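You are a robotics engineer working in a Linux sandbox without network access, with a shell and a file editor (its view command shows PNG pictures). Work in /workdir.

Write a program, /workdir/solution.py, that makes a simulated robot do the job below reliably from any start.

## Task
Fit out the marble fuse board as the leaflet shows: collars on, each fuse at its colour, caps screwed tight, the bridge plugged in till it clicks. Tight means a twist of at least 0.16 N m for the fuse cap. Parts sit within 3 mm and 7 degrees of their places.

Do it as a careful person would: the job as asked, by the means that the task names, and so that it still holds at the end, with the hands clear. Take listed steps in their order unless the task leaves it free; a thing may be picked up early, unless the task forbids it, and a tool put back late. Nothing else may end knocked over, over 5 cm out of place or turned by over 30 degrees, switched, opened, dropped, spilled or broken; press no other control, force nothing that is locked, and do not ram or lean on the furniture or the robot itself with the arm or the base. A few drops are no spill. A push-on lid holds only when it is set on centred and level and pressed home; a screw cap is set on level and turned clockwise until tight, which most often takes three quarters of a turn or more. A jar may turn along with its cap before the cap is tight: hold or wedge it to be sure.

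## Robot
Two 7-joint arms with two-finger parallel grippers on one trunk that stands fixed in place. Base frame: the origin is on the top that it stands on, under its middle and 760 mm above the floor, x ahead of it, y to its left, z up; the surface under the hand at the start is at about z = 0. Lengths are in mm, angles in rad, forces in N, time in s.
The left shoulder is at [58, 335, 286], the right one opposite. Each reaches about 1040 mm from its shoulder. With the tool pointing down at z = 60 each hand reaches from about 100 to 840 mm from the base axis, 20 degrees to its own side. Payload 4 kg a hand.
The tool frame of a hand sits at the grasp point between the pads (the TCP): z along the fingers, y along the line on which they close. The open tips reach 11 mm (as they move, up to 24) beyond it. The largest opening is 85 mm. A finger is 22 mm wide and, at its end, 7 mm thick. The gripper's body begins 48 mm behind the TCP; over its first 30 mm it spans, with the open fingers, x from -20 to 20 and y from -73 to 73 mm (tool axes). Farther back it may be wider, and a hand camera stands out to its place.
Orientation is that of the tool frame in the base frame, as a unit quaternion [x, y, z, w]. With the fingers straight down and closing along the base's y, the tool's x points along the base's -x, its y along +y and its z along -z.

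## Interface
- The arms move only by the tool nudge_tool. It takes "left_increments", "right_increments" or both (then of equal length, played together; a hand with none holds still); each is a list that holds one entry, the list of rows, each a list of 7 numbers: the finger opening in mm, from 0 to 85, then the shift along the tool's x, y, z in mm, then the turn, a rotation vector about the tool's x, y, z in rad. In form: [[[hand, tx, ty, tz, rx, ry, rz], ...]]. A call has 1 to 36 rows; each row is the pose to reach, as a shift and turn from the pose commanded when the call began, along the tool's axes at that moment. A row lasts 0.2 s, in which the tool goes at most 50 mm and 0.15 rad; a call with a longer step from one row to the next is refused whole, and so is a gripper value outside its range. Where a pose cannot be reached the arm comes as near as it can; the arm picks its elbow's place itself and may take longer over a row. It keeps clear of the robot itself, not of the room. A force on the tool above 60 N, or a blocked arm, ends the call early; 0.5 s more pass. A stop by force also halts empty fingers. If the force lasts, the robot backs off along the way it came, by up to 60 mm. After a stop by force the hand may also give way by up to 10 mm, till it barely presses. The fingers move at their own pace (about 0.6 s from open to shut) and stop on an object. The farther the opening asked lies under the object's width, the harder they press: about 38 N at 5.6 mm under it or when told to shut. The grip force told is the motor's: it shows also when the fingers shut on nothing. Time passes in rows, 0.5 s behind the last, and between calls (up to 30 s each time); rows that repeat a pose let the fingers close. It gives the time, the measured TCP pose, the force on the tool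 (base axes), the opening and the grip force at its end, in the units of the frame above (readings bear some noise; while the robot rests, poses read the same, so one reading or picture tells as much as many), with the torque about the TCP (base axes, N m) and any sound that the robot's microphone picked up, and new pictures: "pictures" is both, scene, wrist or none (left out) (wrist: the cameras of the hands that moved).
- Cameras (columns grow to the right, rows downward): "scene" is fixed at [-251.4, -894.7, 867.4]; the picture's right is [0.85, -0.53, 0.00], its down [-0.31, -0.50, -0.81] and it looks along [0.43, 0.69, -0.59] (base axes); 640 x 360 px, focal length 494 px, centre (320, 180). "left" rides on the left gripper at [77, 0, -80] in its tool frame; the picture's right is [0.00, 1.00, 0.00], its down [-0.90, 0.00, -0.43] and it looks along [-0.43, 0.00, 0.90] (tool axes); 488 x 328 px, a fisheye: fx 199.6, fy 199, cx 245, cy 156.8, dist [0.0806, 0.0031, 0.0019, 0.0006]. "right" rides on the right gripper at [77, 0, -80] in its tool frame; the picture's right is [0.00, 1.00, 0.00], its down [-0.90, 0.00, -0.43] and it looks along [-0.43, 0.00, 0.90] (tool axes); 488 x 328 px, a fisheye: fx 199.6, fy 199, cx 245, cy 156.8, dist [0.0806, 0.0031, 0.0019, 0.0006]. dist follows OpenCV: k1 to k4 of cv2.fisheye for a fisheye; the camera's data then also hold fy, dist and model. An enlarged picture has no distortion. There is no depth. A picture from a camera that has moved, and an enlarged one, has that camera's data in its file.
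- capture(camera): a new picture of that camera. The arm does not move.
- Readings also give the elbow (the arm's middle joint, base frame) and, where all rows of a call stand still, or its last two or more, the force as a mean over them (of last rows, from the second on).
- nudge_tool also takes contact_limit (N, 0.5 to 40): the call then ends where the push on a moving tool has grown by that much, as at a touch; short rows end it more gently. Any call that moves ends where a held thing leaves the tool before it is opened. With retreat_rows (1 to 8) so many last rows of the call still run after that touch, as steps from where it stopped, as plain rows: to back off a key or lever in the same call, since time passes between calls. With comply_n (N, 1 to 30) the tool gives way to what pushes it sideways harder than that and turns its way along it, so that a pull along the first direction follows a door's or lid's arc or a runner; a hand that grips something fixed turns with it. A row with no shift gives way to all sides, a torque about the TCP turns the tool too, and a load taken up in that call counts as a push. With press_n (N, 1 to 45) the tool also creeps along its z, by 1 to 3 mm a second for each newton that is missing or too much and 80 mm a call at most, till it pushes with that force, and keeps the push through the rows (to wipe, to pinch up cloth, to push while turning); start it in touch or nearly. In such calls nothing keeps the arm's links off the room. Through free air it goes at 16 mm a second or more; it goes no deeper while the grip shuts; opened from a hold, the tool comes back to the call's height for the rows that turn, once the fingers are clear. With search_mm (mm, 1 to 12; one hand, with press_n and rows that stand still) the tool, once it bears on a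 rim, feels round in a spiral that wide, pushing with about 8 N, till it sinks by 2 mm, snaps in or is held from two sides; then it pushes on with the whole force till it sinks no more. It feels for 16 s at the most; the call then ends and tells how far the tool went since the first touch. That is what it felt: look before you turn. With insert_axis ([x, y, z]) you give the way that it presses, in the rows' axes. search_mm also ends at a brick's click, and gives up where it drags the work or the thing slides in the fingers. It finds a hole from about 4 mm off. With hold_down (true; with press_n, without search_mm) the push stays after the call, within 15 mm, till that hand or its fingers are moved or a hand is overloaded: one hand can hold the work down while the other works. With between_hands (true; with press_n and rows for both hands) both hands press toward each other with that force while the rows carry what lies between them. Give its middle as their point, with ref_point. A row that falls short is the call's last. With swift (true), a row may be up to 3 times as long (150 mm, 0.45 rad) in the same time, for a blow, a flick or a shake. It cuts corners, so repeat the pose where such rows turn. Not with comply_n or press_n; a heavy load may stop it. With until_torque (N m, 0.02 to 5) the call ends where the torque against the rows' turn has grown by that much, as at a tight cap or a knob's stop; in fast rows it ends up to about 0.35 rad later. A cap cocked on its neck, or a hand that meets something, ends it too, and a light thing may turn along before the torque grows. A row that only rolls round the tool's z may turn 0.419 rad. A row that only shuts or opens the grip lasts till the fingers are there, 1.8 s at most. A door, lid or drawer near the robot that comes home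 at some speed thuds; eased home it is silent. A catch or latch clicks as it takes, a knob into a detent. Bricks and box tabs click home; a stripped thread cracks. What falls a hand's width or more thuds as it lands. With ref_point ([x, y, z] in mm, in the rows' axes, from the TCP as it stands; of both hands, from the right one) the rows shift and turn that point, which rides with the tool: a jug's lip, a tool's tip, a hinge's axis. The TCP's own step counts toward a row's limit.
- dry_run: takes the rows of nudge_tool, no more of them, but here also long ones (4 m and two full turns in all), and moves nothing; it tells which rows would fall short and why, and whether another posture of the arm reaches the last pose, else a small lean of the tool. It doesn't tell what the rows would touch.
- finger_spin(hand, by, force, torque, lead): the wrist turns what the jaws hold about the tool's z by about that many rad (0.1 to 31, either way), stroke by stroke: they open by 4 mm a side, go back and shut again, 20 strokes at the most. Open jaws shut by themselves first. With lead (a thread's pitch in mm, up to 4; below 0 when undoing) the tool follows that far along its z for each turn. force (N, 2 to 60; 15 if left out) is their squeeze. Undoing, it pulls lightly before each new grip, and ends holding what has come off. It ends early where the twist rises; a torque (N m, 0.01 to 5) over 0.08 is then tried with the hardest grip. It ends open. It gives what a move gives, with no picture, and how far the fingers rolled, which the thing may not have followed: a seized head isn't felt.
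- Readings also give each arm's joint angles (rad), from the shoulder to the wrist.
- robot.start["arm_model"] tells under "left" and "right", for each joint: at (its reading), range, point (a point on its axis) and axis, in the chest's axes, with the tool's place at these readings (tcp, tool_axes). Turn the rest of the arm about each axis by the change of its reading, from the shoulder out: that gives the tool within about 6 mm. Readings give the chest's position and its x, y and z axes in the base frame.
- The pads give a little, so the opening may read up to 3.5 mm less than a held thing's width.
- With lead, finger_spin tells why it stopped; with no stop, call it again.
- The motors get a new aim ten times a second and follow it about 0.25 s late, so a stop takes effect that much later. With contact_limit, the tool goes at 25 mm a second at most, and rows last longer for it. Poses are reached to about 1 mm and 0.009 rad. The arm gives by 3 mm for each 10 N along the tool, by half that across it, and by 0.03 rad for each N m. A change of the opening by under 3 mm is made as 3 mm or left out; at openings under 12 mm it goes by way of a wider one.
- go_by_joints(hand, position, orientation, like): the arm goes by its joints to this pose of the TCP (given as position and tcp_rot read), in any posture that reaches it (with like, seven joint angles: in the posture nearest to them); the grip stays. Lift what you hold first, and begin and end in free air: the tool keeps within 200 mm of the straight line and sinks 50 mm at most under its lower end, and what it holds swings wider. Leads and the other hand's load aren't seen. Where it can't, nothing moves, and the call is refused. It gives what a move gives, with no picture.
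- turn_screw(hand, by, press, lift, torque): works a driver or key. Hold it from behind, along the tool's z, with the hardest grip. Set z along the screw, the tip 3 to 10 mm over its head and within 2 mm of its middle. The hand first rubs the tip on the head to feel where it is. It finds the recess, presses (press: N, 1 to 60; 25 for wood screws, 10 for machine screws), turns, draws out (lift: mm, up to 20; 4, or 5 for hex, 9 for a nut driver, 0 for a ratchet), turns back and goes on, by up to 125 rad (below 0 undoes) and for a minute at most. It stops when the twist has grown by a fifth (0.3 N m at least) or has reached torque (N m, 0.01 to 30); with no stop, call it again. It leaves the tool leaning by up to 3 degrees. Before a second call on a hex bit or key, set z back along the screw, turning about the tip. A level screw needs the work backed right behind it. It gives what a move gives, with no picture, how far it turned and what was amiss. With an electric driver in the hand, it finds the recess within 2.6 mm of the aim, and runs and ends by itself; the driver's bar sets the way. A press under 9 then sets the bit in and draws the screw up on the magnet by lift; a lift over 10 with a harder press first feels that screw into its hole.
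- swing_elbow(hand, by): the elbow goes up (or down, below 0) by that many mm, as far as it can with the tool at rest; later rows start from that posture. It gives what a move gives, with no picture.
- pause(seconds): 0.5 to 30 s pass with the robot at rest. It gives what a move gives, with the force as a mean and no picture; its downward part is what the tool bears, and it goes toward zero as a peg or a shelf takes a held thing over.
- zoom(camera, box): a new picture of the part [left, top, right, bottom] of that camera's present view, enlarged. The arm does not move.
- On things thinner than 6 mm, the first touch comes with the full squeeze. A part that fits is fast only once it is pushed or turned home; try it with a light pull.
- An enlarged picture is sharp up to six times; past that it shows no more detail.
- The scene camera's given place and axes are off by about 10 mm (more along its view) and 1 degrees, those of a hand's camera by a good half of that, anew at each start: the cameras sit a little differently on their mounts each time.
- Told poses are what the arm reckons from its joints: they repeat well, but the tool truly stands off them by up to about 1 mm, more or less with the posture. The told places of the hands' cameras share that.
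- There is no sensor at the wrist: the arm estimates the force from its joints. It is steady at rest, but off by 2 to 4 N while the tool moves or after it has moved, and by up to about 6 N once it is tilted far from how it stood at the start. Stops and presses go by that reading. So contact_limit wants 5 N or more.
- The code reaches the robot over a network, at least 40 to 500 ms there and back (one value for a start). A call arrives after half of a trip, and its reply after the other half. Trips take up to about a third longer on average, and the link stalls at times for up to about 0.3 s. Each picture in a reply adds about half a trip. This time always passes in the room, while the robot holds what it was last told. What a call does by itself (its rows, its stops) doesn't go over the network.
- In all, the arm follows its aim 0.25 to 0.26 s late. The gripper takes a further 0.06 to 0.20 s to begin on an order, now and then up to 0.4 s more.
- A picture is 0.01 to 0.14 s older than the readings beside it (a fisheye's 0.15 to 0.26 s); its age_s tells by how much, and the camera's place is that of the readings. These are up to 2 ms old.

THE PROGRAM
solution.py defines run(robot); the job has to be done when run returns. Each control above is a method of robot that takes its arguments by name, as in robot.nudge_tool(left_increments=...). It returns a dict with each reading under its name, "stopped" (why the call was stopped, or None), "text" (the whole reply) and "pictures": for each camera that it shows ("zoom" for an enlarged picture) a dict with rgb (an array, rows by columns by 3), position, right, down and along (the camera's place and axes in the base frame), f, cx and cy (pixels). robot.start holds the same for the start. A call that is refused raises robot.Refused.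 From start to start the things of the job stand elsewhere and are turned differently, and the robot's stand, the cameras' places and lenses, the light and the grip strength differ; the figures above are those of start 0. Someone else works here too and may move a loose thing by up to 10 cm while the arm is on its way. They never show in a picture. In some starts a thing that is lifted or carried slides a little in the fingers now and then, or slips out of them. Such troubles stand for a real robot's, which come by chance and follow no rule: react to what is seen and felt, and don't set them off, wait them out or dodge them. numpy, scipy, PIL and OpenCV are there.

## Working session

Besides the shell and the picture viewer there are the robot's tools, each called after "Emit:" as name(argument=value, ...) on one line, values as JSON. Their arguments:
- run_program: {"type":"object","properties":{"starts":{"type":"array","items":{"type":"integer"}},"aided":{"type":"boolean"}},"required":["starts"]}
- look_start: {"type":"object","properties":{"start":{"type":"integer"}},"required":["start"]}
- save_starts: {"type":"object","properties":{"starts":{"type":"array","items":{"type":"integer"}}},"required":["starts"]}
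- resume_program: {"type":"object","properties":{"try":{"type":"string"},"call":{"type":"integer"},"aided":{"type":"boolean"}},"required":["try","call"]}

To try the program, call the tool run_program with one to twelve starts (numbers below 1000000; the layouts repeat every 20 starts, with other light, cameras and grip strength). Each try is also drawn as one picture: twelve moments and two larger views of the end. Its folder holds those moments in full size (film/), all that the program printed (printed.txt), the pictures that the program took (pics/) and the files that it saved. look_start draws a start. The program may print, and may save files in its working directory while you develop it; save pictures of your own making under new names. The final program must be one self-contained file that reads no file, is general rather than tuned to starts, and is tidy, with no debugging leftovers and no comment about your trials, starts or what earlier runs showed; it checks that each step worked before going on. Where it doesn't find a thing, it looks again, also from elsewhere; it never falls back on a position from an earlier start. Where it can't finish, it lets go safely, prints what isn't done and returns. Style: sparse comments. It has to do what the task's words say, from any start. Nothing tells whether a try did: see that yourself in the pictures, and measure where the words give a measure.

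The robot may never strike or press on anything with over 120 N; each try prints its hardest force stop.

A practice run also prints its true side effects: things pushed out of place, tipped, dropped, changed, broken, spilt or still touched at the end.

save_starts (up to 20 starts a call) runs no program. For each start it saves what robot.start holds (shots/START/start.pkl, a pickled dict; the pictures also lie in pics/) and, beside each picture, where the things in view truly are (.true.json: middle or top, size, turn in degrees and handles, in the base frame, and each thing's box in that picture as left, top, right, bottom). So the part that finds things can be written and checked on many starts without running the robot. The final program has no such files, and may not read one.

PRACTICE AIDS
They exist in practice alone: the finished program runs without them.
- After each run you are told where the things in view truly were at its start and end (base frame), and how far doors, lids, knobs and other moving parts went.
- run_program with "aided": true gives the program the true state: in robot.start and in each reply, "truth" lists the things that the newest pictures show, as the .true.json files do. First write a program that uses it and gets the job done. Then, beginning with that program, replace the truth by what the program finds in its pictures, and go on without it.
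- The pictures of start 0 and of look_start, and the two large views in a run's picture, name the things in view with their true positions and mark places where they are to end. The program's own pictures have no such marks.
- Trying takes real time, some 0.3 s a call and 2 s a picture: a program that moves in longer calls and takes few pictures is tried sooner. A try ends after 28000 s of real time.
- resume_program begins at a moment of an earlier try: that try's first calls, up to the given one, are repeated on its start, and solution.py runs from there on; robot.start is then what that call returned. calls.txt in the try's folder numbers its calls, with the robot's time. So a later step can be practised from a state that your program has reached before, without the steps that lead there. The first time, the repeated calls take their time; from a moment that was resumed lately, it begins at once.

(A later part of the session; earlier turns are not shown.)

```bash
cd /workdir && cat src/d_arm.py src/e_rig.py src/f_plan.py
```

```text
# ---------------------------------------------------------------- kinematics

LIMB = 48.0


class Arm:
    def __init__(self, start, hand):
        model = start['arm_model'][hand]
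        chest = shift(*start['chest position'])
        chest[:3, :3] = np.array(start['chest axes']).T
        self.at = np.array(model['at'])
        self.range = np.array(model['range'])
        self.points = apply(chest, np.array(model['point']))
        self.axes = unit(np.array(model['axis']) @ chest[:3, :3].T)
        self.tool = shift(*model['tcp'])
        self.tool[:3, :3] = Rotation.from_matrix(np.array(model['tool_axes']).T).as_matrix()
        self.tool = chest @ self.tool
        self.shoulder = np.array([*self.points[0, :2], self.points[1, 2]])
        self.upper = norm(self.points[3] - self.points[1])
        self.fore = norm(self.points[5] - self.points[3])
        self.hand = norm(self.tool[:3, 3] - self.points[5])

    def forward(self, q):
        """Joint places, joint axes and tool poses for rows of joint angles."""
        frame = np.tile(np.eye(4), (len(q), 1, 1))
        points, axes = [], []
        for point, axis, by in zip(self.points, self.axes, (q - self.at).T):
            points.append(frame[:, :3, :3] @ point + frame[:, :3, 3])
            axes.append(frame[:, :3, :3] @ axis)
            k = np.cross(np.eye(3), axis)
            step = np.tile(np.eye(4), (len(q), 1, 1))
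            step[:, :3, :3] += np.sin(by)[:, None, None] * k + (1 - np.cos(by))[:, None, None] * (k @ k)
            step[:, :3, 3] = point - step[:, :3, :3] @ point
            frame = frame @ step
        return np.stack(points, 1), np.stack(axes, 1), frame @ self.tool

    def solve(self, poses, swivel, seed=None):
        """Joint angles with the elbow swung out of its highest place by swivel, and their room to the stops."""
        reach = poses[:, :3, 3] - self.hand * poses[:, :3, 2] - self.shoulder
        side = unit(np.cross(Z, reach))
        up = np.cross(unit(reach), side)
        normal = side * np.cos(swivel)[:, None] - up * np.sin(swivel)[:, None]
        q = self.guess(reach) if seed is None else seed.copy()
        for _ in range(22 if seed is None else 10):
            points, axes, tool = self.forward(q)
            error = np.c_[(poses[:, :3, 3] - tool[:, :3, 3]) / 300,
                          rotvec(poses[:, :3, :3] @ np.swapaxes(tool[:, :3, :3], 1, 2)),
                          np.sum(normal * (self.shoulder - points[:, 3]), 1) / 600]
            elbow = np.sum(np.cross(axes, points[:, 3:4] - points) * normal[:, None], 2) * (np.arange(7) < 3)
            jac = np.concatenate([np.cross(axes, tool[:, None, :3, 3] - points) / 300, axes, elbow[..., None] / 600], 2)
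            step = np.linalg.solve(jac @ np.swapaxes(jac, 1, 2) + 3e-4 * np.eye(7), jac @ error[..., None])[..., 0]
            q += step / np.maximum(1, np.abs(step).max(1, keepdims=True) / 0.6)
        if seed is None:
            flipped = np.abs(wrap(q[:, 4])) > 2.2
            q[flipped, 4:] = q[flipped, 4:] * [1, -1, 1] + [np.pi, 0, np.pi]
            q = wrap(q)
        room = np.minimum(q - self.range[:, 0], self.range[:, 1] - q)
        room[:, 3] *= 3
        return q, np.where(norm(error[:, :6], axis=1) < 0.01, room.min(1), -1.0)

    def guess(self, reach):
        far = np.clip(norm(reach, axis=1), 200, self.upper + self.fore - 5)
        bend = np.arccos((far ** 2 - self.upper ** 2 - self.fore ** 2) / (2 * self.upper * self.fore))
        rise = np.arctan2(self.fore * np.sin(bend), self.upper + self.fore * np.cos(bend))
        q = np.zeros((len(reach), 7))
        q[:, 0] = np.arctan2(reach[:, 1], reach[:, 0]) * np.sign(self.axes[0, 2])
        q[:, 1] = np.arctan2(norm(reach[:, :2], axis=1), reach[:, 2]) - rise
        q[:, 3] = bend
        q[:, 5] = np.clip(np.pi - q[:, 1] - bend, 0.5, 2.0)
        return q

    def bones(self, q):
        """Centres of balls of radius LIMB that cover the arm from the shoulder to the finger tips."""
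        joints, _, tool = self.forward(q)
        ends = [joints[:, 1], joints[:, 3], joints[:, 5], tool[:, :3, 3] - 120 * tool[:, :3, 2]]
        balls = [a + (b - a) * k / count for a, b, count in zip(ends, ends[1:], (7, 5, 3)) for k in range(count)]
        gripper = np.array([(0, 0, -120), (60, 0, -95), (0, -30, -60), (0, 30, -60), (0, 0, -20)])
        return np.concatenate([np.stack(balls, 1), apply(tool, gripper)], 1)

    def elbow_rise(self, q, swivel):
        """How much higher the elbow is at that swivel."""
        joints, _, tool = self.forward(q[None])
        raised = self.solve(tool, np.sign([self.swivel(q)]) * swivel, q[None])[0]
        return self.forward(raised)[0][0, 3, 2] - joints[0, 3, 2]

    def swivel(self, q):
        joints = self.forward(q[None])[0][0] - self.shoulder
        side = unit(np.cross(Z, joints[5]))
        return np.arctan2(joints[3] @ side, joints[3] @ np.cross(unit(joints[5]), side))


# ---------------------------------------------------------------- moving

class Trouble(Exception):
    """A step did not go as it should."""


class FellShort(Trouble):
    """An arm could not follow its rows."""


@dataclasses.dataclass
class Stance:
    hand: str
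    pose: np.ndarray
    q: np.ndarray
    cost: float


@dataclasses.dataclass
class Load:
    """A part in a hand: its pose in the tool's frame, and where it was taken from."""
    hand: str
    kind: str
    hold: np.ndarray
    width: float
    origin: np.ndarray
    failures: int = 0


def camera_pose(picture):
    pose = shift(*picture['position'])
    pose[:3, :3] = Rotation.from_matrix(np.array([picture[k] for k in ('right', 'down', 'along')]).T).as_matrix()
    return pose


def apart(a, b):
    """Distance and angle between poses."""
    between = inv(a) @ b
    return norm(between[..., :3, 3], axis=-1), norm(rotvec(between), axis=-1)


def paced(path, step):
    """The poses of the rows that follow a path, the last row a short one."""
    path = np.array(path)
    far, angle = apart(path[:-1], path[1:])
    length = np.r_[0, np.cumsum(np.maximum(far / step, angle / 0.135) + 1e-6)]
    brisk = max(length[-1] - 0.25, 0)
    marks = np.r_[np.linspace(0, brisk, int(np.ceil(brisk)) + 1)[1:], length[-1]]
    rows = np.tile(np.eye(4), (len(marks), 1, 1))
    rows[:, :3, :3] = Slerp(length, Rotation.from_matrix(path[:, :3, :3]))(marks).as_matrix()
    rows[:, :3, 3] = np.array([np.interp(marks, length, p) for p in path[:, :3, 3].T]).T
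    return rows


class Rig:
    """The arms, their fingers and their cameras."""

    def __init__(self, robot):
        self.robot, self.state, self.load = robot, robot.start, None
        self.knocks = self.snaps = 0
        self.arms = {hand: Arm(robot.start, hand) for hand in HANDS}
        self.lenses = {hand: robot.start['pictures'][hand] for hand in HANDS}
        self.cameras = {hand: Camera(inv(self.pose(hand)) @ camera_pose(self.lenses[hand])) for hand in HANDS}
        self.opening = dict.fromkeys(HANDS, 85.0)

    def pose(self, hand):
        pose = shift(*self.state[hand + '_position'])
        pose[:3, :3] = Rotation.from_quat(self.state[hand + '_tcp_rot']).as_matrix()
        return pose

    def joints(self, hand):
        return np.array(self.state[hand + '_joint angles'])

    def width(self, hand):
        return self.state[hand + '_width']

    def holds(self, hand):
        return self.load is not None and self.load.hand == hand

    def lowest(self, hand, poses):
        """Height of the lowest point of the hand and its load."""
        points = hand_model(round(self.width(hand))).edges[:, :3]
        if self.holds(hand):
            points = np.r_[points, apply(self.load.hold, MODELS[self.load.kind].edges[:, :3])]
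        return apply(poses, points)[..., 2].min(-1)

    def call(self, control, **arguments):
        """Runs a control; tells whether it ended early."""
        try:
            self.state = getattr(self.robot, control)(**arguments)
        except self.robot.Refused as refusal:
            raise Trouble(f'{control} was refused: {refusal}') from None
        self.snaps += bool(re.search('heard:.*(snap|click)', self.state['text']))
        if self.load and self.width(self.load.hand) < 7:
            self.load = None
            raise Trouble('the part slipped out of the fingers')
        return bool(self.state['stopped'])

    def rows(self, hand, rows, **options):
        return self.call('nudge_tool', **{hand + '_increments': [np.array(rows, float).tolist()]}, **options)

    def increments(self, hand, poses):
        steps = inv(self.pose(hand)) @ poses
        return {hand + '_increments': [np.c_[np.full(len(steps), self.opening[hand]), steps[:, :3, 3], rotvec(steps)].tolist()]}

    def mind_elbow(self, hand):
        """Rolling the tool drags the elbow down sideways; this swings it back up."""
        arm, q = self.arms[hand], self.joints(hand)
        if abs(arm.swivel(q)) > 0.8:
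            self.call('swing_elbow', hand=hand, by=round(arm.elbow_rise(q, 0.4)))

    def play(self, paths, **options):
        """Takes hands through a pose for each row; tells whether a touch ended it early."""
        count = max(len(path) for path in paths.values())
        for rows in np.array_split(np.arange(count), -(-count // 17)):
            arguments = {}
            for hand, path in paths.items():
                if len(rows) > 7:
                    self.mind_elbow(hand)
                arguments.update(self.increments(hand, path[np.minimum(rows, len(path) - 1)]))
            if self.call('nudge_tool', **arguments, **options):
                if 'as was asked' in self.state['stopped']:
                    return True
                self.knocks += 1
                raise Trouble('the arm was stopped: ' + self.state['stopped'])
            if not all(self.is_at(hand, path[min(rows[-1], len(path) - 1)], 7) for hand, path in paths.items()):
                raise FellShort('the arm fell short')
        return False

    def is_at(self, hand, pose, within):
        far, angle = apart(self.pose(hand), pose)
        return far < within and angle < within / 100

    def line(self, hand, *poses, step=25.0, **options):
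        return self.play({hand: paced([self.pose(hand), *poses], step)}, **options)

    def feel(self, hand, *poses, force=8.0):
        return self.line(hand, *poses, step=10.0, contact_limit=force)

    def rise(self, hand, level):
        by = level - self.lowest(hand, self.pose(hand))
        if by > 2:
            self.line(hand, shift(z=by) @ self.pose(hand), step=35.0)

    def reaches(self, stance, pose):
        """Whether the hand can go straight to the pose, if need be after taking the posture of the stance."""
        def in_reach():
            rows = self.increments(stance.hand, paced([self.pose(stance.hand), pose], 40.0))
            return 'fall short' not in self.robot.dry_run(**rows)['text']

        if in_reach():
            return True
        self.repose(stance, self.pose(stance.hand))
        return in_reach()

    def repose(self, stance, goal):
        """Goes by the joints, in stages, to the goal in the posture of the stance."""
        hand, arm = stance.hand, self.arms[stance.hand]
        now, wanted = arm.swivel(self.joints(hand)), arm.swivel(stance.q)
        for swivel in np.linspace(now, wanted, 2 + int(abs(wanted - now) / 0.6))[1:]:
            like = arm.solve(goal[None], np.array([swivel]), stance.q[None])[0][0]
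            if self.call('go_by_joints', hand=hand, position=goal[:3, 3].tolist(), like=like.tolist(),
                         orientation=Rotation.from_matrix(goal[:3, :3]).as_quat().tolist()) or not self.is_at(hand, goal, 7):
                raise Trouble('the arm did not get to its place')

    def fingers(self, hand, opening):
        self.opening[hand] = float(np.clip(opening, 0, 85))
        self.rows(hand, [[self.opening[hand], 0, 0, 0, 0, 0, 0]])
        return self.width(hand)

    def press(self, hand, force, **options):
        """Pushes straight down."""
        self.rows(hand, [[self.opening[hand], 0, 0, 0, 0, 0, 0]] * 5, press_n=force,
                  insert_axis=(-self.pose(hand)[2, :3]).tolist(), **options)

    def roll_room(self, hand):
        """How far the last joint can roll the tool anticlockwise (negative) and clockwise, seen along the fingers."""
        arm = self.arms[hand]
        ends = (0.87 * arm.range[6] - self.joints(hand)[6]) * np.sign(arm.axes[6] @ arm.tool[:3, 2])
        return ends.min(), ends.max()

    def roll(self, hand, angle, sink=0.0, **options):
        """Sets the fingers, then rolls the tool about its axis while it sinks; tells whether that ended early."""
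        count = int(np.ceil(abs(angle) / 0.41))
        for steps in np.array_split(np.arange(count), -(-count // 7)):
            self.mind_elbow(hand)
            depths = sink / count * len(steps) * np.array([0.0, 1.0])
            opening, angles = self.opening[hand], angle / count * np.arange(len(steps) + 1)
            first, second = np.array_split(angles, 2)
            rows = [[opening, 0, 0, depths[0], 0, 0, a] for a in first]
            rows += [[opening, 0, 0, depths[1], 0, 0, a] for a in (first[-1], *second, angles[-1])]
            if self.rows(hand, rows, **options):
                return True
        return False

    def look(self, hand, point, half):
        """An enlarged picture of what lies within half of the point."""
        camera, lens = self.cameras[hand], self.lenses[hand]
        sight = apply(inv(self.pose(hand) @ camera.mount), np.array(point, float))
        angle = np.arctan2(norm(sight[:2]), sight[2])
        centre = unit(sight[:2]) * angle * (1 + lens['dist'][0] * angle ** 2) * lens['f'] + (lens['cx'], lens['cy'])
        size = np.array(lens['rgb'].shape[1::-1])
        side = np.clip(lens['f'] * np.arctan2(half, norm(sight)), 30, 125)
        centre = np.clip(centre, side, size - side)
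        picture = self.robot.zoom(camera=hand, box=np.r_[centre - side, centre + side].astype(int).tolist())['pictures']['zoom']
        hands = [(hand_model(round(self.width(h))), self.pose(h)) for h in HANDS]
        return View(picture, camera, self.pose(hand), hands)


# ---------------------------------------------------------------- planning

SIDE = {'left': 1, 'right': -1}
SWIVELS = np.array([0.45, 0.1, 0.75, -0.3])
LEANS = (0.0, 0.18, 0.32, 0.45, 0.58, -0.2, -0.38)
STEEPEST = np.cos(0.66)

# The widths that the jaws can close on; then, for each way in, the tool's pitch from the part's top,
# the height at which it aims, and how far the finger tips go past that.
QUARTER = np.pi / 2
GRIPS = {
    'collar': ((50,), ((0, 3.5, 0), (QUARTER, 9, 12), (-QUARTER, 9, 12))),
    'fuse': ((22,), ((0, 33.5, 0), (QUARTER, 19, 8.5), (-QUARTER, 19, 8.5), (np.pi, 28, 0))),
    'cap': ((38,), ((0, 14, 0), (QUARTER, 20, 14), (-QUARTER, 20, 14), (np.pi, 26, 0))),
    'bridge': ((18, 40), ((0, 22, 0), (QUARTER, 27, 6), (-QUARTER, 27, 6), (np.pi, 32, 0))),
}


@dataclasses.dataclass
class Grip:
    """The tool's pose in a part's frame, and the openings before and after closing."""
    pose: np.ndarray
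    width: float
    opening: float
    cost: float


def grips(kind, spare, shallow):
    widths, ways = GRIPS[kind.split()[-1]]
    for (k, width), (pitch, height, past), lean in itertools.product(enumerate(widths), ways, LEANS):
        pose = turn(Z * k * QUARTER) @ shift(z=height) @ downward(0, pitch) @ shift(z=past - 11 * abs(np.sin(lean)) - shallow)
        cost = (0.7 if lean > 0 else 1.6) * lean ** 2 + 0.4 * abs(lean) + 0.2 * k + 0.12 * shallow + 0.05 * (17 - spare)
        yield Grip(pose @ turn(Y * lean) @ shift(z=-tip_reach(width)), width, width + spare, cost)


def spins(kind):
    """The turns about its axis that leave a part as it is."""
    count = 2 if kind == 'bridge' else 24
    return np.array([turn(Z * 2 * np.pi * k / count) for k in range(count)])


def from_top(hold):
    return hold[2, 2] < -STEEPEST


def clearance(points, things):
    """Least distance of each set of points from the table and the things, as far as it is under 14."""
    gaps = np.minimum(points[..., 2], 14)
    low = points[..., 2] < 115
    places, least = points[low], gaps[low]
    for solid, pose in things:
        near = np.flatnonzero(np.all(np.abs(places[:, :2] - apply(pose, solid.middle)[:2]) < solid.radius + 14, 1))
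        least[near] = np.minimum(least[near], solid.distance(apply(inv(pose), places[near])))
    gaps[low] = least
    return gaps.min(-1)


def least_gap(points, others):
    squares = np.sum(points ** 2, -1)[..., None] - 2 * points @ others.T + np.sum(others ** 2, -1)
    return np.sqrt(np.maximum(squares.min((-1, -2)), 0))


def squeeze(gap, least, enough):
    """A cost that grows as the gap narrows, and is infinite under the least."""
    return np.where(gap < least, np.inf, 2 * (np.maximum(enough - gap, 0) / (enough - least)) ** 2)


def effort(q_a, q_b):
    return 0.14 * np.abs(q_a - q_b).max(-1)


class Planner:
    """Chooses among poses of a hand by reach, by room and by the way there."""

    def __init__(self, rig, scene):
        self.rig, self.scene, self.shunned = rig, scene, []
        self.posts = np.array([(*arm.shoulder[:2], z) for arm in rig.arms.values() for z in range(0, 330, 40)]
                              + [(0, 0, z) for z in range(0, 800, 40)], float)
        self.homes = {}
        for hand in HANDS:
            poses = [shift(330, 410 * SIDE[hand], 280) @ downward(yaw * SIDE[hand], 0.15) for yaw in (-0.3, -0.6, 0.9)]
            self.homes[hand] = self.best(hand, poses, alone=True, start=0.0)

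    def straying(self, points):
        """Other things stand around the job's own, so a hand should not reach out past these unless it is high."""
        corners = [apply(pose, solid.edges[::9, :3])[:, :2] for solid, pose in self.scene.things()]
        if not corners:
            return np.zeros(len(points))
        sides = ConvexHull(np.concatenate([*corners, self.posts[:, :2]])).equations
        out = (points[..., :2] @ sides[:, :2].T + sides[:, 2]).max(-1) - 0.3 * points[..., 2]
        return 0.025 * np.maximum(0, np.where(points[..., 2] < 330, out, 0).max(-1) - 15)

    def rate(self, hand, poses, openings=(85,), but=None, alone=False):
        """Costs and joint angles, for each pose and each place of the elbow."""
        arm, poses = self.rig.arms[hand], np.array(poses)
        cost, q = np.full((len(poses), len(SWIVELS)), np.inf), np.zeros((len(poses), len(SWIVELS), 7))
        span = norm(poses[:, :3, 3] - arm.hand * poses[:, :3, 2] - arm.shoulder, axis=1)
        live = np.flatnonzero((span > 245) & (span < arm.upper + arm.fore - 10))
        if not len(live):
            return cost, q
        points = apply(poses[live], np.concatenate([hand_model(round(o)).edges[k % 2::2, :3] for k, o in enumerate(openings)]))
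        things = self.scene.things(but)
        own = squeeze(clearance(points + 6 * Z, things), 1.5, 11) + self.straying(points[:, ::5])
        own += np.where(clearance(points, things) < 1.2, np.inf, 0)
        own += squeeze(least_gap(points[:, ::3], self.posts) - LIMB, 8, 45)
        for pose in (pose for h, pose in self.shunned if h == hand):
            far, angle = apart(pose, poses[live])
            own += 2.0 * ((far < 25) & (angle < 0.3))
        live, own = live[own < 50], own[own < 50]
        if not len(live):
            return cost, q
        swivels = np.tile(SWIVELS * SIDE[hand], len(live))
        found, room = arm.solve(np.repeat(poses[live], len(SWIVELS), 0), swivels)
        others = self.posts[norm(self.posts[:, :2] - arm.shoulder[:2], axis=1) > 1]
        if not alone:
            others = np.r_[others, self.rig.arms[OTHER[hand]].bones(self.homes[OTHER[hand]].q[None])[0]]
        posture = squeeze(room, 0.1, 0.45) + squeeze(least_gap(arm.bones(found), others) - 2 * LIMB, 5, 60)
        cost[live] = own[:, None] + posture.reshape(len(live), -1) + 0.9 * (SWIVELS - SWIVELS[0]) ** 2
        q[live] = found.reshape(len(live), -1, 7)
        return cost, q

    def best(self, hand, poses, extra=0.0, start=1.0, **options):
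        cost, q = self.rate(hand, poses, **options)
        cost = cost + np.reshape(extra, (-1, 1)) + start * effort(q, self.rig.joints(hand))
        k, s = np.unravel_index(cost.argmin(), cost.shape)
        return Stance(hand, np.array(poses[k]), q[k, s], cost[k, s])

    def route(self, stance, level):
        """A path on which the joints turn about evenly, with the hand and its load kept above the level."""
        rig, hand, share = self.rig, stance.hand, np.linspace(0, 1, 41)[:, None]
        now, q = rig.pose(hand), rig.joints(hand)
        path = rig.arms[hand].forward(q + share * (stance.q - q))[2]
        straight = now[:3, 3] + share * (stance.pose[:3, 3] - now[:3, 3])
        bow = path[:, :3, 3] - path[0, :3, 3] - share * (path[-1, :3, 3] - path[0, :3, 3])
        bow[:, 2] = np.maximum(bow[:, 2], 0)
        path[0], path[-1] = now, stance.pose
        for width in (1.0, 0.7, 0.4, 0.1):
            path[:, :3, 3] = straight + width * bow
            path[:, 2, 3] += np.maximum(0, level - rig.lowest(hand, path))
            stray = self.straying(apply(path, hand_model(85).edges[::7, :3]))
            if stray.max() < max(stray[0], stray[-1]) + 0.5:
                break
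        return np.array([now, *path])

    def overlook(self, hand, spot, far, yaws):
        """A stance with the camera that far above the spot, and the fingers out of its way."""
        mount, poses = self.rig.cameras[hand].mount, []
        for yaw in yaws:
            tool = downward(yaw, 0.42)
            sight = (tool @ mount)[:3, :3] @ unit(np.array([0, -0.14, 1]))
            poses.append(shift(*(np.r_[spot[:2], 0] - far * sight - (tool @ mount)[:3, 3])) @ tool)
        return self.best(hand, poses)

    def setting(self, hand, kind, hold, width, seat, start=1.0):
        """The stance in which a held part is at its seat."""
        return self.best(hand, seat @ spins(kind) @ inv(hold), openings=(width, width + 10), start=start)

    def taking(self, part, seat):
        """The stance and grip in which to take a loose part, so that it can be brought to the seat."""
        hands = sorted(HANDS, key=lambda hand: norm(part.middle - self.rig.arms[hand].shoulder))
        best = None
        for (spare, shallow), hand in itertools.product(((17, 0), (10, 0), (12, 4), (12, 8)), hands):
            found = self.takings(hand, part, seat, list(grips(part.kind, spare, shallow)))
            if found and (best is None or found[0].cost < best[0].cost):
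                best = found
            if best and best[0].cost < (3.0 if from_top(inv(best[1].pose)) else 6.0) + 0.4 * (17 - spare + shallow):
                break
        return best

    def takings(self, hand, part, seat, choices):
        found, direct, turns = [], [], spins(part.kind)
        for grip in choices:
            poses = part.pose @ turns @ grip.pose
            poses = poses[(poses[:, 2, 2] < -STEEPEST) & (np.abs(poses[:, 2, 1]) < np.abs(poses[:, 2, 1]).min() + 0.25)]
            if len(poses):
                cost, q = self.rate(hand, poses, (grip.opening, grip.width), but=part)
                cost += grip.cost + 3 * poses[:, 2, 1:2] ** 2 + effort(q, self.rig.joints(hand))
                if np.isfinite(cost.min()):
                    direct.append((cost.min(), grip, poses, cost, q))
        for least, grip, poses, cost, q in sorted(direct, key=lambda d: d[0])[:4]:
            if found and least > min(f[0].cost for f in found) - 0.2:
                break
            if from_top(inv(grip.pose)):
                then, then_q = self.rate(hand, seat @ turns @ grip.pose, (grip.width, grip.width + 10))
                cost = cost + (then.ravel() + effort(q[:, :, None], then_q.reshape(-1, 7))).min(-1)
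            else:
                k, s = np.unravel_index(cost.argmin(), cost.shape)
                meeting = self.meeting(hand, part.kind, inv(grip.pose), grip.width, seat, q[k, s])
                cost = cost + (1 + meeting[0].cost if meeting else np.inf)
            k, s = np.unravel_index(cost.argmin(), cost.shape)
            if np.isfinite(cost[k, s]):
                found.append((Stance(hand, poses[k], q[k, s], cost[k, s]), grip))
        return min(found, key=lambda f: f[0].cost, default=None)

    def second_grips(self, taker, kind, hold, width, seat):
        """The grips from the top in which the other hand can take over a held part and set it."""
        given = np.concatenate([hand_model(round(w)).edges[:, :3] for w in (width, width + 12)])
        found = []
        for grip in (g for shallow in (0, 5) for g in grips(kind, 14, shallow) if from_top(inv(g.pose))):
            poses = hold @ spins(kind) @ grip.pose
            poses = poses[np.abs(poses[:, 1, 1]) < 0.14]
            costs = []
            for pose in poses:
                gap = min(hand_model(round(w)).distance(apply(inv(pose), given)).min() for w in (grip.width, grip.opening))
                costs.append(grip.cost + squeeze(gap, 2.5, 12))
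            found += [(cost, grip, inv(hold) @ pose) for cost, pose in zip(costs, poses) if np.isfinite(cost)]
        setting, kept = {}, []
        for cost, grip, pose in sorted(found, key=lambda f: f[0])[:12]:
            if id(grip) not in setting:
                setting[id(grip)] = self.setting(taker, kind, inv(grip.pose), grip.width, seat, start=0.0)
            stance = setting[id(grip)]
            if np.isfinite(stance.cost):
                kept.append((Grip(pose, grip.width, grip.opening, cost + stance.cost), stance))
        return sorted(kept, key=lambda k: k[0].cost)[:4]

    def meeting(self, giver, kind, hold, width, seat, start):
        """The giver's stance, the taker's stance and its grip, for passing a part from hand to hand."""
        taker, best = OTHER[giver], None
        leans = np.array([turn(Z * yaw) @ turn(Y * pitch) for yaw in (0, -0.35, 0.35) for pitch in (0, -0.4, 0.4, -0.8, 0.8)])
        for grip, setting in self.second_grips(taker, kind, hold, width, seat):
            a, b = inv(hold)[:3, 2], grip.pose[:3, 2]
            across = unit(b - a) * SIDE[giver]
            ahead = unit(np.cross(a + b + 0.05 * inv(hold)[:3, 0], across))
            level = np.eye(4)
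            level[:3, :3] = ahead, across, np.cross(ahead, across)
            parts = np.concatenate([shift(x, 0, 215) @ leans @ level @ shift(*-MODELS[kind].middle) for x in (330, 390)])
            give, give_q = self.rate(giver, parts @ inv(hold), (width,), alone=True)
            take, take_q = self.rate(taker, parts @ grip.pose, (grip.opening,), alone=True)
            give += effort(give_q, start)
            take += effort(take_q, self.homes[taker].q) + effort(take_q, setting.q)
            cost = give.min(1) + take.min(1) + grip.cost
            k = cost.argmin()
            if np.isfinite(cost[k]) and (best is None or cost[k] < best[0].cost):
                best = (Stance(giver, parts[k] @ inv(hold), give_q[k, give[k].argmin()], cost[k]),
                        Stance(taker, parts[k] @ grip.pose, take_q[k, take[k].argmin()], cost[k]), grip)
        return best

    def turning(self, pose, hand):
        """A stance with the tool upright in the pose, of a hand that can roll all the way round there."""
        poses, found = pose @ spins('cap'), []
        for other in HANDS:
            cost = np.sort(self.rate(other, poses, (48,))[0][:, 0])[:14].mean()
            found.append((cost + 0.7 * (other != hand), other))
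        return self.best(min(found)[1], poses, openings=(48,))
```

```bash
cd /workdir && cat src/g_job.py
```

```text
# ---------------------------------------------------------------- the job

@dataclasses.dataclass(eq=False)
class Slot:
    """A part's place on the board, with the heights of its foot: clear above it, when set down and when home."""
    name: str
    kind: str
    place: tuple
    clear: float
    rest: float
    home: float

    def seat(self, height):
        return shift(*self.place, height)


SLOTS = [*[Slot(f'collar on the {colour} socket', 'collar', at, 66, 36, 36) for colour, at in SOCKETS.items()],
         *[Slot(f'{colour} fuse', f'{colour} fuse', at, 63, 28, 28) for colour, at in SOCKETS.items()],
         *[Slot(f'cap on the {colour} socket', 'cap', at, 85, 59, 48) for colour, at in SOCKETS.items()],
         Slot('bridge', 'bridge', PLUG, 47, 24, 24)]
HELD = {**MODELS, 'collar': Solid(tube(DARK, (0, 18), 24.8, bore=18.4))}
PITCH = 3.66
TWIST = 0.32
ATTEMPTS = 8
OUTLOOKS = {hand: np.array([305.0, 280 * SIDE[hand], 0]) for hand in HANDS}
EVERY_YAW = np.arange(24) * np.pi / 12


def canonical(kind, pose):
    """The same part at the same place: a collar with its upper face up, a round part with its y axis level."""
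    if kind == 'collar' and pose[2, 2] < 0:
        pose = pose @ shift(z=18) @ turn(X * np.pi)
    if kind != 'bridge' and abs(pose[2, 2]) < 0.998:
        pose = pose @ turn(Z * np.arctan2(pose[2, 1], pose[2, 0]))
    return pose


class Job:
    def __init__(self, robot):
        self.rig = Rig(robot)
        self.scene = Scene([(ARM_BASE, shift(*at)) for at in [(0, 0), *[arm.shoulder[:2] for arm in self.rig.arms.values()]]])
        self.planner = Planner(self.rig, self.scene)
        self.done, self.entered, self.false, self.changed = [], [], [], None

    def run(self):
        try:
            if self.persist('finding the board', self.begin):
                all(self.persist(slot.name, functools.partial(self.fill, slot)) for slot in SLOTS)
        finally:
            self.end()

    def persist(self, name, step):
        for attempt in range(ATTEMPTS):
            try:
                if attempt:
                    self.withdraw()
                step()
                return True
            except Trouble as trouble:
                print(f'{name}: {trouble}')
                if self.rig.load:
                    self.rig.load.failures += 1
        return False

    def fill(self, slot):
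        if slot in self.entered and slot not in self.scene.fitted and not self.rig.load:
            self.inspect(slot)
        if slot not in self.scene.fitted:
            if self.rig.load and self.rig.load.failures > 2:
                self.put_down()
            if not self.rig.load:
                self.fetch(slot)
            if not from_top(self.rig.load.hold):
                self.pass_over(slot)
            self.insert(slot)
        if slot.kind == 'cap':
            self.screw(slot)
        self.done.append(slot)

    def end(self):
        for step in (self.withdraw, self.put_down, self.withdraw, *[functools.partial(self.park, hand) for hand in HANDS]):
            try:
                step()
            except Trouble as trouble:
                print(f'clearing the hands: {trouble}')
        left = [slot.name for slot in SLOTS if slot not in self.done]
        print('Not done: ' + ', '.join(left) if left else 'The fuse board is fitted out.')

    # ------------------------------------------------------------ getting about

    @property
    def level(self):
        """The height at which a hand and its load pass over everything that belongs to the job."""
        tops = [apply(pose, solid.edges[:, :3])[:, 2].max() for solid, pose in self.scene.things()]
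        return max([60.0, *tops]) + 26 + 25 * min(self.rig.knocks, 3)

    def travel(self, *stances):
        """Takes each hand to its stance or, where that lies under the level, straight above it."""
        rig = self.rig
        paths = {stance.hand: paced(self.planner.route(stance, self.level), 44.0) for stance in stances}
        try:
            rig.play(paths)
        except FellShort:
            for stance in stances:
                goal = paths[stance.hand][-1]
                if not rig.is_at(stance.hand, goal, 7):
                    rig.rise(stance.hand, self.level + 60)
                    rig.repose(stance, shift(z=max(0, self.level + 60 - rig.lowest(stance.hand, goal))) @ goal)
                    rig.line(stance.hand, goal)

    def park(self, hand):
        home = self.planner.homes[hand]
        if not self.rig.is_at(hand, home.pose, 20):
            self.travel(home)

    def go(self, stance):
        """Takes a hand to its stance, or above it, with the other hand out of the way."""
        if not np.isfinite(stance.cost):
            raise Trouble('no posture of the arm leaves enough room')
        self.park(OTHER[stance.hand])
        self.travel(stance)

    def withdraw(self):
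        """Lets go of what is not a load, and lifts both hands."""
        rig = self.rig
        for hand in HANDS:
            if not rig.holds(hand) and rig.opening[hand] < rig.width(hand) - 1 and rig.width(hand) > 7:
                rig.fingers(hand, rig.width(hand) + 10)
        if norm(rig.pose('left')[:3, 3] - rig.pose('right')[:3, 3]) < 120:
            hand = OTHER[rig.load.hand] if rig.load else 'left'
            rig.line(hand, rig.pose(hand) @ shift(z=-80))
        for hand in HANDS:
            rig.rise(hand, self.level)

    # ------------------------------------------------------------ looking

    def begin(self):
        stances = [self.planner.overlook(hand, OUTLOOKS[hand], 405, np.arange(-0.6, 0.7, 0.15)) for hand in HANDS]
        self.travel(*stances)
        self.find_board([self.look(hand, (320, 0, 0), 210) for hand in HANDS])
        for hand in HANDS:
            self.calibrate(hand)
        self.travel(*stances)
        for hand in HANDS:
            self.take_stock(hand, OUTLOOKS[hand], 250)

    def find_board(self, views=()):
        """Finds the board in the views, or else from one place after another above the table."""
        scene, hand = self.scene, self.rig.load.hand if self.rig.load else None
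        board = find_board(views, scene.robot)
        for spot in ((300, 0), (300, 150), (300, -150), (380, 0), (220, 0)):
            if board is not None:
                break
            looker = hand or HANDS[spot[1] < 0]
            self.go(self.planner.overlook(looker, spot, 380, EVERY_YAW))
            board = find_board([self.look(looker, (*spot, 0), 220)], scene.robot)
        if board is None:
            raise Trouble('the board is not to be seen')
        scene.board = board

    def calibrate(self, hand):
        """Fits the camera's place on the tool to views of the board from two heights and two sides."""
        rig, scene, camera = self.rig, self.scene, self.rig.cameras[hand]
        middle = scene.board[:3, 3]
        self.go(self.planner.best(hand, [shift(*middle[:2], 215) @ downward(yaw) for yaw in EVERY_YAW]))
        views = [rig.look(hand, middle, 150)]
        back, ahead = rig.roll_room(hand)
        rig.roll(hand, 2.3 if ahead > -back else -2.3)
        views.append(rig.look(hand, middle, 150))
        rig.line(hand, shift(z=-85) @ rig.pose(hand), step=35.0)
        views.append(rig.look(hand, middle, 140))
        board, support = scene.board, 0.0
        for reach in (18, 5):
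            shown = [(view, *view.surface(BOARD, board, scene.robot, 40)) for view in views]
            camera.white = np.median(np.concatenate([v.colours(pixels[stuff == WHITE]) for v, pixels, stuff, _ in shown]), 0)
            board, support = fit(BOARD, board, views, scene.robot, (6, 6, 0.3, 0.002, 0.002, 0.05), reach=reach,
                                 mount_doubt=(6, 6, 10, 0.012, 0.012, 0.012))
        if support < 0.45:
            camera.mount = camera.told
            raise Trouble('the board does not look as it should')
        scene.board = levelled(board)

    def look(self, hand, point, half):
        view, load = self.rig.look(hand, point, half), self.rig.load
        if load:
            view.hands.append((HELD[load.kind], self.rig.pose(load.hand) @ load.hold))
        return view

    def follow_board(self, view, others=()):
        """The board's pose as the view shows it, or None if it is no longer about where it was."""
        scene = self.scene
        others = [*scene.things(board=False), *others]
        for reach in (4, 15):
            pose, support = fit(BOARD, scene.board, [view], others, (reach, reach, 0.8, 0.004, 0.004, reach / 130), reach=reach)
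            if support > 0.42 and view.likeness(BOARD, pose, others, 40) > 0.5:
                scene.board = levelled(pose)
                return pose
        return None

    def board_in(self, view, others=()):
        pose = self.follow_board(view, others)
        if pose is None:
            self.withdraw()
            self.find_board()
            raise Trouble('the board was not where it had been')
        return pose

    def wanted(self, kind):
        taken = sum(slot.kind == kind for slot in self.scene.fitted) + bool(self.rig.load and self.rig.load.kind == kind)
        return sum(slot.kind == kind for slot in SLOTS) - taken

    def take_stock(self, hand, spot, half, kinds=MODELS):
        """Brings the plates and the loose parts up to date, as far as a look at the spot shows them."""
        scene, view = self.scene, self.look(hand, spot, half)
        for support, (solid, pose) in find_plates(view, [(BOARD, scene.board), *scene.robot]):
            if support > 0.3:
                scene.plates = [p for p in scene.plates if norm((p[1] - pose)[:3, 3]) > 140] + [(solid, pose)]
        search = Search(view, scene)
        hints = search.parts([kind for kind in kinds if self.wanted(kind)])
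        covered = [part for part in scene.loose if part.kind in kinds and search.covers(part)]
        hints += [part for part in covered if all(norm(part.middle - hint.middle) > 15 for hint in hints)]
        scene.loose = [part for part in scene.loose if part not in covered]
        seen = [self.examine(hand, hint, hints) for hint in hints if all(norm(hint.middle - place) > 15 for place in self.false)]
        parts, scene.loose = scene.loose + [part for part in seen if part], []
        for part in sorted(parts, key=lambda part: -part.score):
            if len(self.candidates(part.kind)) < self.wanted(part.kind) and all(norm(part.middle - p.middle) > 22 for p in scene.loose):
                scene.loose.append(part)

    def survey(self, spot, kind, closely):
        """Looks down on the spot from high up and, if the kind does not show, at the places around it one by one."""
        hand = HANDS[int(spot[1] < 0)]
        spot = np.clip([*spot[:2], 0], (200, -430, 0), (380, 430, 0))
        yaws = EVERY_YAW[6:19] if closely > 1 else np.arange(-0.9, 1, 0.15)
        self.go(self.planner.overlook(hand, spot, 405, yaws))
        if abs(spot[1] - self.scene.board[1, 3]) < 330 and self.follow_board(self.look(hand, self.scene.board[:3, 3], 170)) is None:
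            self.find_board()
            self.go(self.planner.overlook(hand, spot, 405, yaws))
        self.take_stock(hand, spot, 250)
        for x, y in itertools.product((0, -150, 150), repeat=2) if closely else ():
            if self.candidates(kind):
                return
            self.take_stock(hand, spot + (x, y, 0), 120, [kind])

    def candidates(self, kind):
        return sorted((part for part in self.scene.loose if part.kind == kind), key=lambda part: -part.score)

    def examine(self, hand, part, others):
        """Looks closely at a loose part from where the hand is; the part as it now shows, or None."""
        view = self.look(hand, part.middle, 70)
        search = Search(view, self.scene, [(p.solid, p.pose) for p in others if norm(p.middle - part.middle) > 60])
        seen = [search.settle(p.kind, p.pose) for p in [part, *search.parts([part.kind], part.middle, 30)[:2]]]
        seen.append(search.refit(part))
        return max((p for p in seen if p.score > 0.4 and norm(p.middle - part.middle) < 26), key=lambda p: p.score, default=None)

    # ------------------------------------------------------------ taking a part

    def choose(self, slot):
        """A loose part for the slot, with the stance and the grip to take it in."""
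        rounds = [(spot, closely) for closely in range(3) for spot in (*OUTLOOKS.values(), self.scene.board[:3, 3])]
        if self.changed is not None:
            spot, self.changed = self.changed, None
            self.survey(spot, slot.kind, 1)
        for spot, closely in [(None, 0), *rounds]:
            if spot is not None:
                self.survey(spot, slot.kind, closely)
            plans = []
            for part in self.candidates(slot.kind):
                part.pose = canonical(part.kind, part.pose)
                plan = self.planner.taking(part, self.scene.board @ slot.seat(slot.rest))
                plans += [(part, *plan)] if plan else []
                if plan and plan[0].cost < 2.5:
                    break
            if plans:
                return min(plans, key=lambda plan: plan[1].cost)
        raise Trouble('no such part is to be found within reach')

    def fetch(self, slot):
        rig = self.rig
        part, stance, grip = self.choose(slot)
        for _ in range(4):
            rig.opening[stance.hand] = grip.opening
            self.go(stance)
            hand, before = stance.hand, part
            self.changed = before.middle
            self.scene.loose.remove(before)
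            part = self.examine(hand, before, self.scene.loose)
            if part is None:
                if before.score < 0.5:
                    self.false.append(before.middle)
                raise Trouble('the part is not where it was')
            self.scene.loose.append(part)
            part.pose = canonical(part.kind, part.pose)
            plan = self.planner.taking(part, self.scene.board @ slot.seat(slot.rest))
            if plan is None:
                raise Trouble('there is no room to take the part')
            stance, grip = plan
            far, angle = apart(shift(z=rig.pose(hand)[2, 3] - stance.pose[2, 3]) @ stance.pose, rig.pose(hand))
            if stance.hand == hand and far < 45 and angle < 0.9:
                break
        try:
            self.take(part, stance, grip)
        except Trouble:
            self.planner.shunned.append((stance.hand, stance.pose))
            raise
        self.changed = None

    def take(self, part, stance, grip):
        rig, hand = self.rig, stance.hand
        rig.opening[hand] = grip.opening
        above = shift(z=rig.pose(hand)[2, 3] - stance.pose[2, 3]) @ stance.pose
        if not rig.is_at(hand, above, 12):
            self.go(stance)
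        if abs(rig.width(hand) - grip.opening) > 3.5:
            rig.fingers(hand, grip.opening)
        if not rig.reaches(stance, stance.pose):
            raise Trouble('the arm cannot get down to the part')
        top = max(apply(p.pose, p.solid.edges[:, :3])[:, 2].max() for p in self.scene.loose if norm(p.middle - part.middle) < 60)
        rise = top + 8 - rig.lowest(hand, stance.pose)
        rig.line(hand, *[shift(z=z) @ stance.pose for z in (max(rise, rig.pose(hand)[2, 3] - stance.pose[2, 3] - 10), rise)])
        rig.feel(hand, stance.pose)
        if not rig.is_at(hand, stance.pose, 3.5):
            raise Trouble('the fingers touched something on the way down')
        width = rig.fingers(hand, 0)
        if abs(width - grip.width) > 4.5:
            rig.fingers(hand, grip.opening)
            raise Trouble('the fingers did not close on the part')
        hold = inv(rig.pose(hand)) @ stance.pose @ inv(grip.pose)
        rig.load = Load(hand, part.kind, hold, width, stance.pose @ inv(grip.pose))
        self.scene.loose.remove(part)
        if rig.feel(hand, shift(z=12) @ rig.pose(hand), force=16.0):
            rig.load = None
            raise Trouble('the part does not come free')

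    def see_load(self, views):
        """Fits the held part's pose in the fingers, where it may have slid or turned."""
        load, tool = self.rig.load, self.rig.pose(self.rig.load.hand)
        solid, given = HELD[load.kind], tool @ load.hold
        bare = [copy.copy(view) for view in views]
        for view in bare:
            view.hands = view.hands[:len(HANDS)]

        def attempt(slide, twist, doubt, trust):
            start = shift(z=-slide) @ nudged(tool @ shift(z=15), np.r_[0, 0, 0, Y * twist]) @ given
            pose, support = fit(solid, start, bare, [], (doubt, 1, doubt, 0.012, doubt / 90, 0.01), axes=tool, reach=2 + doubt)
            return trust * np.sqrt(support * np.mean([view.likeness(solid, pose, []) for view in bare])), pose

        tries = [attempt(0, 0, 2, 1.0), attempt(0, 0, 5, 0.93), attempt(6, 0, 4, 0.9)]
        if max(score for score, _ in tries) < 0.55:
            tries += [attempt(slide, twist, 6, 0.85) for slide in (0, 7, 14) for twist in (-0.5, -0.25, 0, 0.25, 0.5)]
        score, pose = max(tries, key=lambda t: t[0])
        if score < 0.4:
            load.failures += 1
            raise Trouble('the part does not lie in the fingers as it should')
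        load.hold = inv(tool) @ pose

    def pass_over(self, slot):
        """Passes a part that was not taken from its top to the other hand, which takes it so."""
        rig, load = self.rig, self.rig.load
        giver, taker = load.hand, OTHER[load.hand]
        plan = self.planner.meeting(giver, load.kind, load.hold, load.width, self.scene.board @ slot.seat(slot.rest), rig.joints(giver))
        if plan is None:
            load.failures += 2
            raise Trouble('the other hand cannot take the part over')
        giving, taking, grip = plan
        try:
            self.go(giving)
            rig.opening[taker] = grip.opening
            arm, back = rig.arms[taker], taking.pose @ shift(z=-85)
            q = arm.solve(back[None], np.array([arm.swivel(taking.q)]), taking.q[None])[0][0]
            self.travel(Stance(taker, back, q, taking.cost))
            middle = apply(rig.pose(giver) @ load.hold, MODELS[load.kind].middle)
            self.see_load([self.look(hand, middle, 50) for hand in HANDS])
            goal = rig.pose(giver) @ load.hold @ grip.pose
            if not rig.reaches(taking, goal):
                raise Trouble('the hands cannot meet')
            rig.line(taker, goal @ shift(z=-70), goal @ shift(z=-32))
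            rig.feel(taker, goal)
            if not rig.is_at(taker, goal, 4):
                raise Trouble('the taking hand touched something')
            width = rig.fingers(taker, 0)
            if abs(width - grip.width) > 4.5:
                raise Trouble('the taking hand did not close on the part')
        except Trouble:
            self.planner.shunned += [(giver, giving.pose), (taker, taking.pose)]
            raise
        upright = shift(*load.origin[:2, 3], self.scene.ground(load.origin[None, :3, 3])[0])
        rig.load = Load(taker, load.kind, inv(rig.pose(taker)) @ goal @ inv(grip.pose), width, upright)
        rig.fingers(giver, load.width + 12)
        rig.line(giver, rig.pose(giver) @ shift(z=-75))
        self.park(giver)

    def put_down(self):
        """Sets a held part back where it was taken, or else on the nearest bare place."""
        rig, load = self.rig, self.rig.load
        if not load:
            return
        solid, things = MODELS[load.kind], self.scene.things()
        for far, angle in [(0, 0), *itertools.product((50, 90, 130), np.arange(8) * np.pi / 4)]:
            seat = shift(far * np.cos(angle), far * np.sin(angle)) @ load.origin
            points = apply(seat, solid.edges[:, :3])
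            lift = self.scene.ground(points).max() - points[:, 2].min() if far else 0
            if far and clearance((points + Z * (lift + 8))[None], things)[0] < 7:
                continue
            stance = self.planner.setting(load.hand, load.kind, load.hold, load.width, shift(z=lift + 3) @ seat)
            if np.isfinite(stance.cost) and stance.pose[2, 2] < -0.7:
                self.go(stance)
                break
        pose = rig.pose(load.hand)
        rig.feel(load.hand, shift(z=-rig.lowest(load.hand, pose) - 2) @ pose)
        self.release()
        self.changed = pose[:3, 3]
        self.withdraw()

    def release(self):
        load, self.rig.load = self.rig.load, None
        self.rig.fingers(load.hand, self.rig.width(load.hand) + 10)

    # ------------------------------------------------------------ fitting a part

    def aim(self, slot):
        """Looks at the load and the board together; the tool's pose in which the part rests in its slot."""
        rig, load = self.rig, self.rig.load
        part, seat = rig.pose(load.hand) @ load.hold, self.scene.board @ slot.seat(slot.rest)
        view = self.look(load.hand, (apply(part, MODELS[load.kind].middle) + seat[:3, 3]) / 2, 85)
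        self.see_load([view])
        view.hands[-1] = HELD[load.kind], rig.pose(load.hand) @ load.hold
        place = self.board_in(view) @ slot.seat(slot.rest)
        part = rig.pose(load.hand) @ load.hold
        if load.kind == 'bridge':
            seats = shift(*place[:3, 3]) @ turn(rotvec(self.scene.board)) @ spins(load.kind)
            return seats[apart(part, seats)[1].argmin()] @ inv(load.hold)
        tilt = np.cross(part[:3, 2], Z)
        return shift(*place[:3, 3]) @ turn(unit(tilt) * np.arcsin(norm(tilt))) @ shift(*-part[:3, 3]) @ rig.pose(load.hand)

    def insert(self, slot):
        rig, load, hand = self.rig, self.rig.load, self.rig.load.hand
        self.changed = self.scene.board[:3, 3]
        for _ in range(3):
            stance = self.planner.setting(hand, load.kind, load.hold, load.width, self.scene.board @ slot.seat(slot.rest))
            self.go(stance)
            goal = self.aim(slot)
            if apart(goal, stance.pose)[1] < 0.12:
                break
        if not rig.reaches(stance, goal):
            self.planner.shunned.append((hand, stance.pose))
            raise Trouble('the arm cannot get down to the board')
        above = shift(z=slot.clear - slot.rest)
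        for _ in range(3):
            rig.line(hand, shift(z=max(rig.pose(hand)[2, 3] - goal[2, 3] - 8, above[2, 3])) @ goal, above @ goal)
            goal = self.aim(slot)
            if rig.is_at(hand, above @ goal, 3.5):
                break
        snaps = rig.snaps
        rig.feel(hand, above @ goal, shift(z=-4) @ goal)
        for force in (25, 36) if load.kind == 'bridge' else (10,):
            if rig.pose(hand)[2, 3] - goal[2, 3] > 3.5 or load.kind == 'bridge' and rig.snaps == snaps:
                rig.press(hand, force, search_mm=5)
        if rig.pose(hand)[2, 3] - goal[2, 3] > (9 if load.kind == 'bridge' else 5):
            self.planner.shunned.append((hand, stance.pose))
            raise Trouble('the part does not go into its place')
        self.entered.append(slot)
        self.release()
        rig.rise(hand, slot.rest + MODELS[slot.kind].high[2] + 12)
        if load.kind == 'bridge' and rig.snaps == snaps:
            self.press_home(hand, slot)
        if self.height_in(hand, slot, slot.rest) is None:
            raise Trouble('the part does not show in its place')
        self.changed = None

    def press_home(self, hand, slot):
        """Pushes on the top of the bridge with shut fingers."""
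        rig, top = self.rig, slot.home + MODELS[slot.kind].high[2]
        poses = self.scene.board @ slot.seat(top + tip_reach(0)) @ spins('cap') @ downward(0)
        stance = self.planner.best(hand, poses, openings=(0,))
        rig.opening[hand] = 0.0
        self.go(stance)
        rig.feel(hand, shift(z=-3) @ stance.pose)
        rig.press(hand, 45)
        proud = rig.pose(hand)[2, 3] - stance.pose[2, 3]
        rig.opening[hand] = 40.0
        rig.rise(hand, self.level)
        if proud > 3:
            raise Trouble('the bridge does not go home')

    def fit_in(self, hand, slot, heights):
        """Looks at the slot; the score and the pose on the board of its part, as fitted from each of the heights."""
        scene, solid = self.scene, HELD[slot.kind]
        scene.fitted.pop(slot, None)
        view = self.look(hand, apply(scene.board, np.r_[slot.place, slot.rest + 10]), 80)
        board = self.board_in(view, [(solid, scene.board @ slot.seat(heights[0]))])
        others, found = scene.things(), []
        for height in heights:
            pose, support = fit(solid, board @ slot.seat(height), [view], others, (1.5, 1.5, 3, 0.03, 0.03, 0.02), reach=3.5)
            found.append((np.sqrt(support * view.likeness(solid, pose, others)), inv(board) @ pose))
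        return found

    def height_in(self, hand, slot, *heights):
        """The height of the part if it stands straight in the slot, about as high as expected; it then counts as fitted."""
        found = self.fit_in(hand, slot, [*heights, slot.rest + 9, slot.rest + 15])
        score, pose = max(found[:len(heights)], key=lambda f: f[0])
        if score < max(0.54, max(s for s, _ in found) - 0.1) or pose[2, 3] > slot.rest + 4:
            return None
        if norm(pose[:2, 3] - slot.place) > 3.5 or pose[2, 2] < np.cos(0.14):
            return None
        height = float(np.clip(pose[2, 3], slot.home, slot.rest))
        self.scene.fitted[slot] = slot.kind, slot.seat(height)
        return height

    def inspect(self, slot):
        """Looks again, from another side, at a slot over which a part was let go."""
        spot = apply(self.scene.board, np.r_[slot.place, 0])
        hand = HANDS[int(spot[1] < 0)]
        yaws = np.roll(EVERY_YAW, 8 * self.entered.count(slot))[:10]
        self.go(self.planner.best(hand, [shift(*spot[:2], 150) @ downward(yaw) for yaw in yaws]))
        self.entered.append(slot)
        if self.height_in(hand, slot, *np.unique([slot.home, (slot.home + slot.rest) / 2, slot.rest])) is None:
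            score, pose = max(self.fit_in(hand, slot, slot.rest + np.array([7, 14, 21])), key=lambda f: f[0])
            if score > 0.54:
                self.scene.loose.append(Part(slot.kind, self.scene.board @ pose, score))
                self.changed = None

    def screw(self, slot):
        """Runs the cap down its thread in long, light strokes, then tightens it by the twist."""
        rig, scene = self.rig, self.scene
        width = GRIPS['cap'][0][0]

        def grasp(height):
            return scene.board @ slot.seat(height + 15 + tip_reach(width)) @ downward(0)

        def cap_height():
            height = self.height_in(hand, slot, *np.linspace(slot.home, slot.rest, 3))
            if height is None:
                raise Trouble('the cap is not on its socket')
            return height

        busy = min(HANDS, key=lambda hand: norm((rig.pose(hand) - scene.board)[:3, 3]))
        stance = self.planner.turning(grasp(slot.rest), busy)
        hand = stance.hand
        rig.opening[hand] = width + 11
        self.go(stance)
        height = cap_height()
        goal = shift(*grasp(height)[:3, 3] - stance.pose[:3, 3]) @ stance.pose
        rig.line(hand, shift(z=28) @ goal)
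        rig.feel(hand, goal)
        if not rig.is_at(hand, goal, 3.5):
            raise Trouble('the fingers touched something on the way down to the cap')
        left = (min(height, slot.rest) - slot.home) / PITCH * 2 * np.pi - 1.0
        while left > 0.5:
            back, ahead = rig.roll_room(hand)
            if ahead < min(left, 2.0):
                rig.opening[hand] = width + 9
                rig.roll(hand, max(back, ahead - left - 0.2))
            by = min(left, rig.roll_room(hand)[1])
            rig.opening[hand] = width - 3
            if rig.roll(hand, by, by / (2 * np.pi) * PITCH, until_torque=0.6):
                break
            left -= by
        for _ in range(3):
            rig.call('finger_spin', hand=hand, by=8, force=25, torque=TWIST, lead=PITCH)
            rig.opening[hand] = rig.width(hand)
            if 'twist' in (rig.state['stopped'] or ''):
                break
        else:
            raise Trouble('the cap does not come tight')
        rig.rise(hand, slot.home + 36 + 12)
        if cap_height() > slot.home + 2.5:
            raise Trouble('the cap binds before it is down')


def run(robot):
    Job(robot).run()
```

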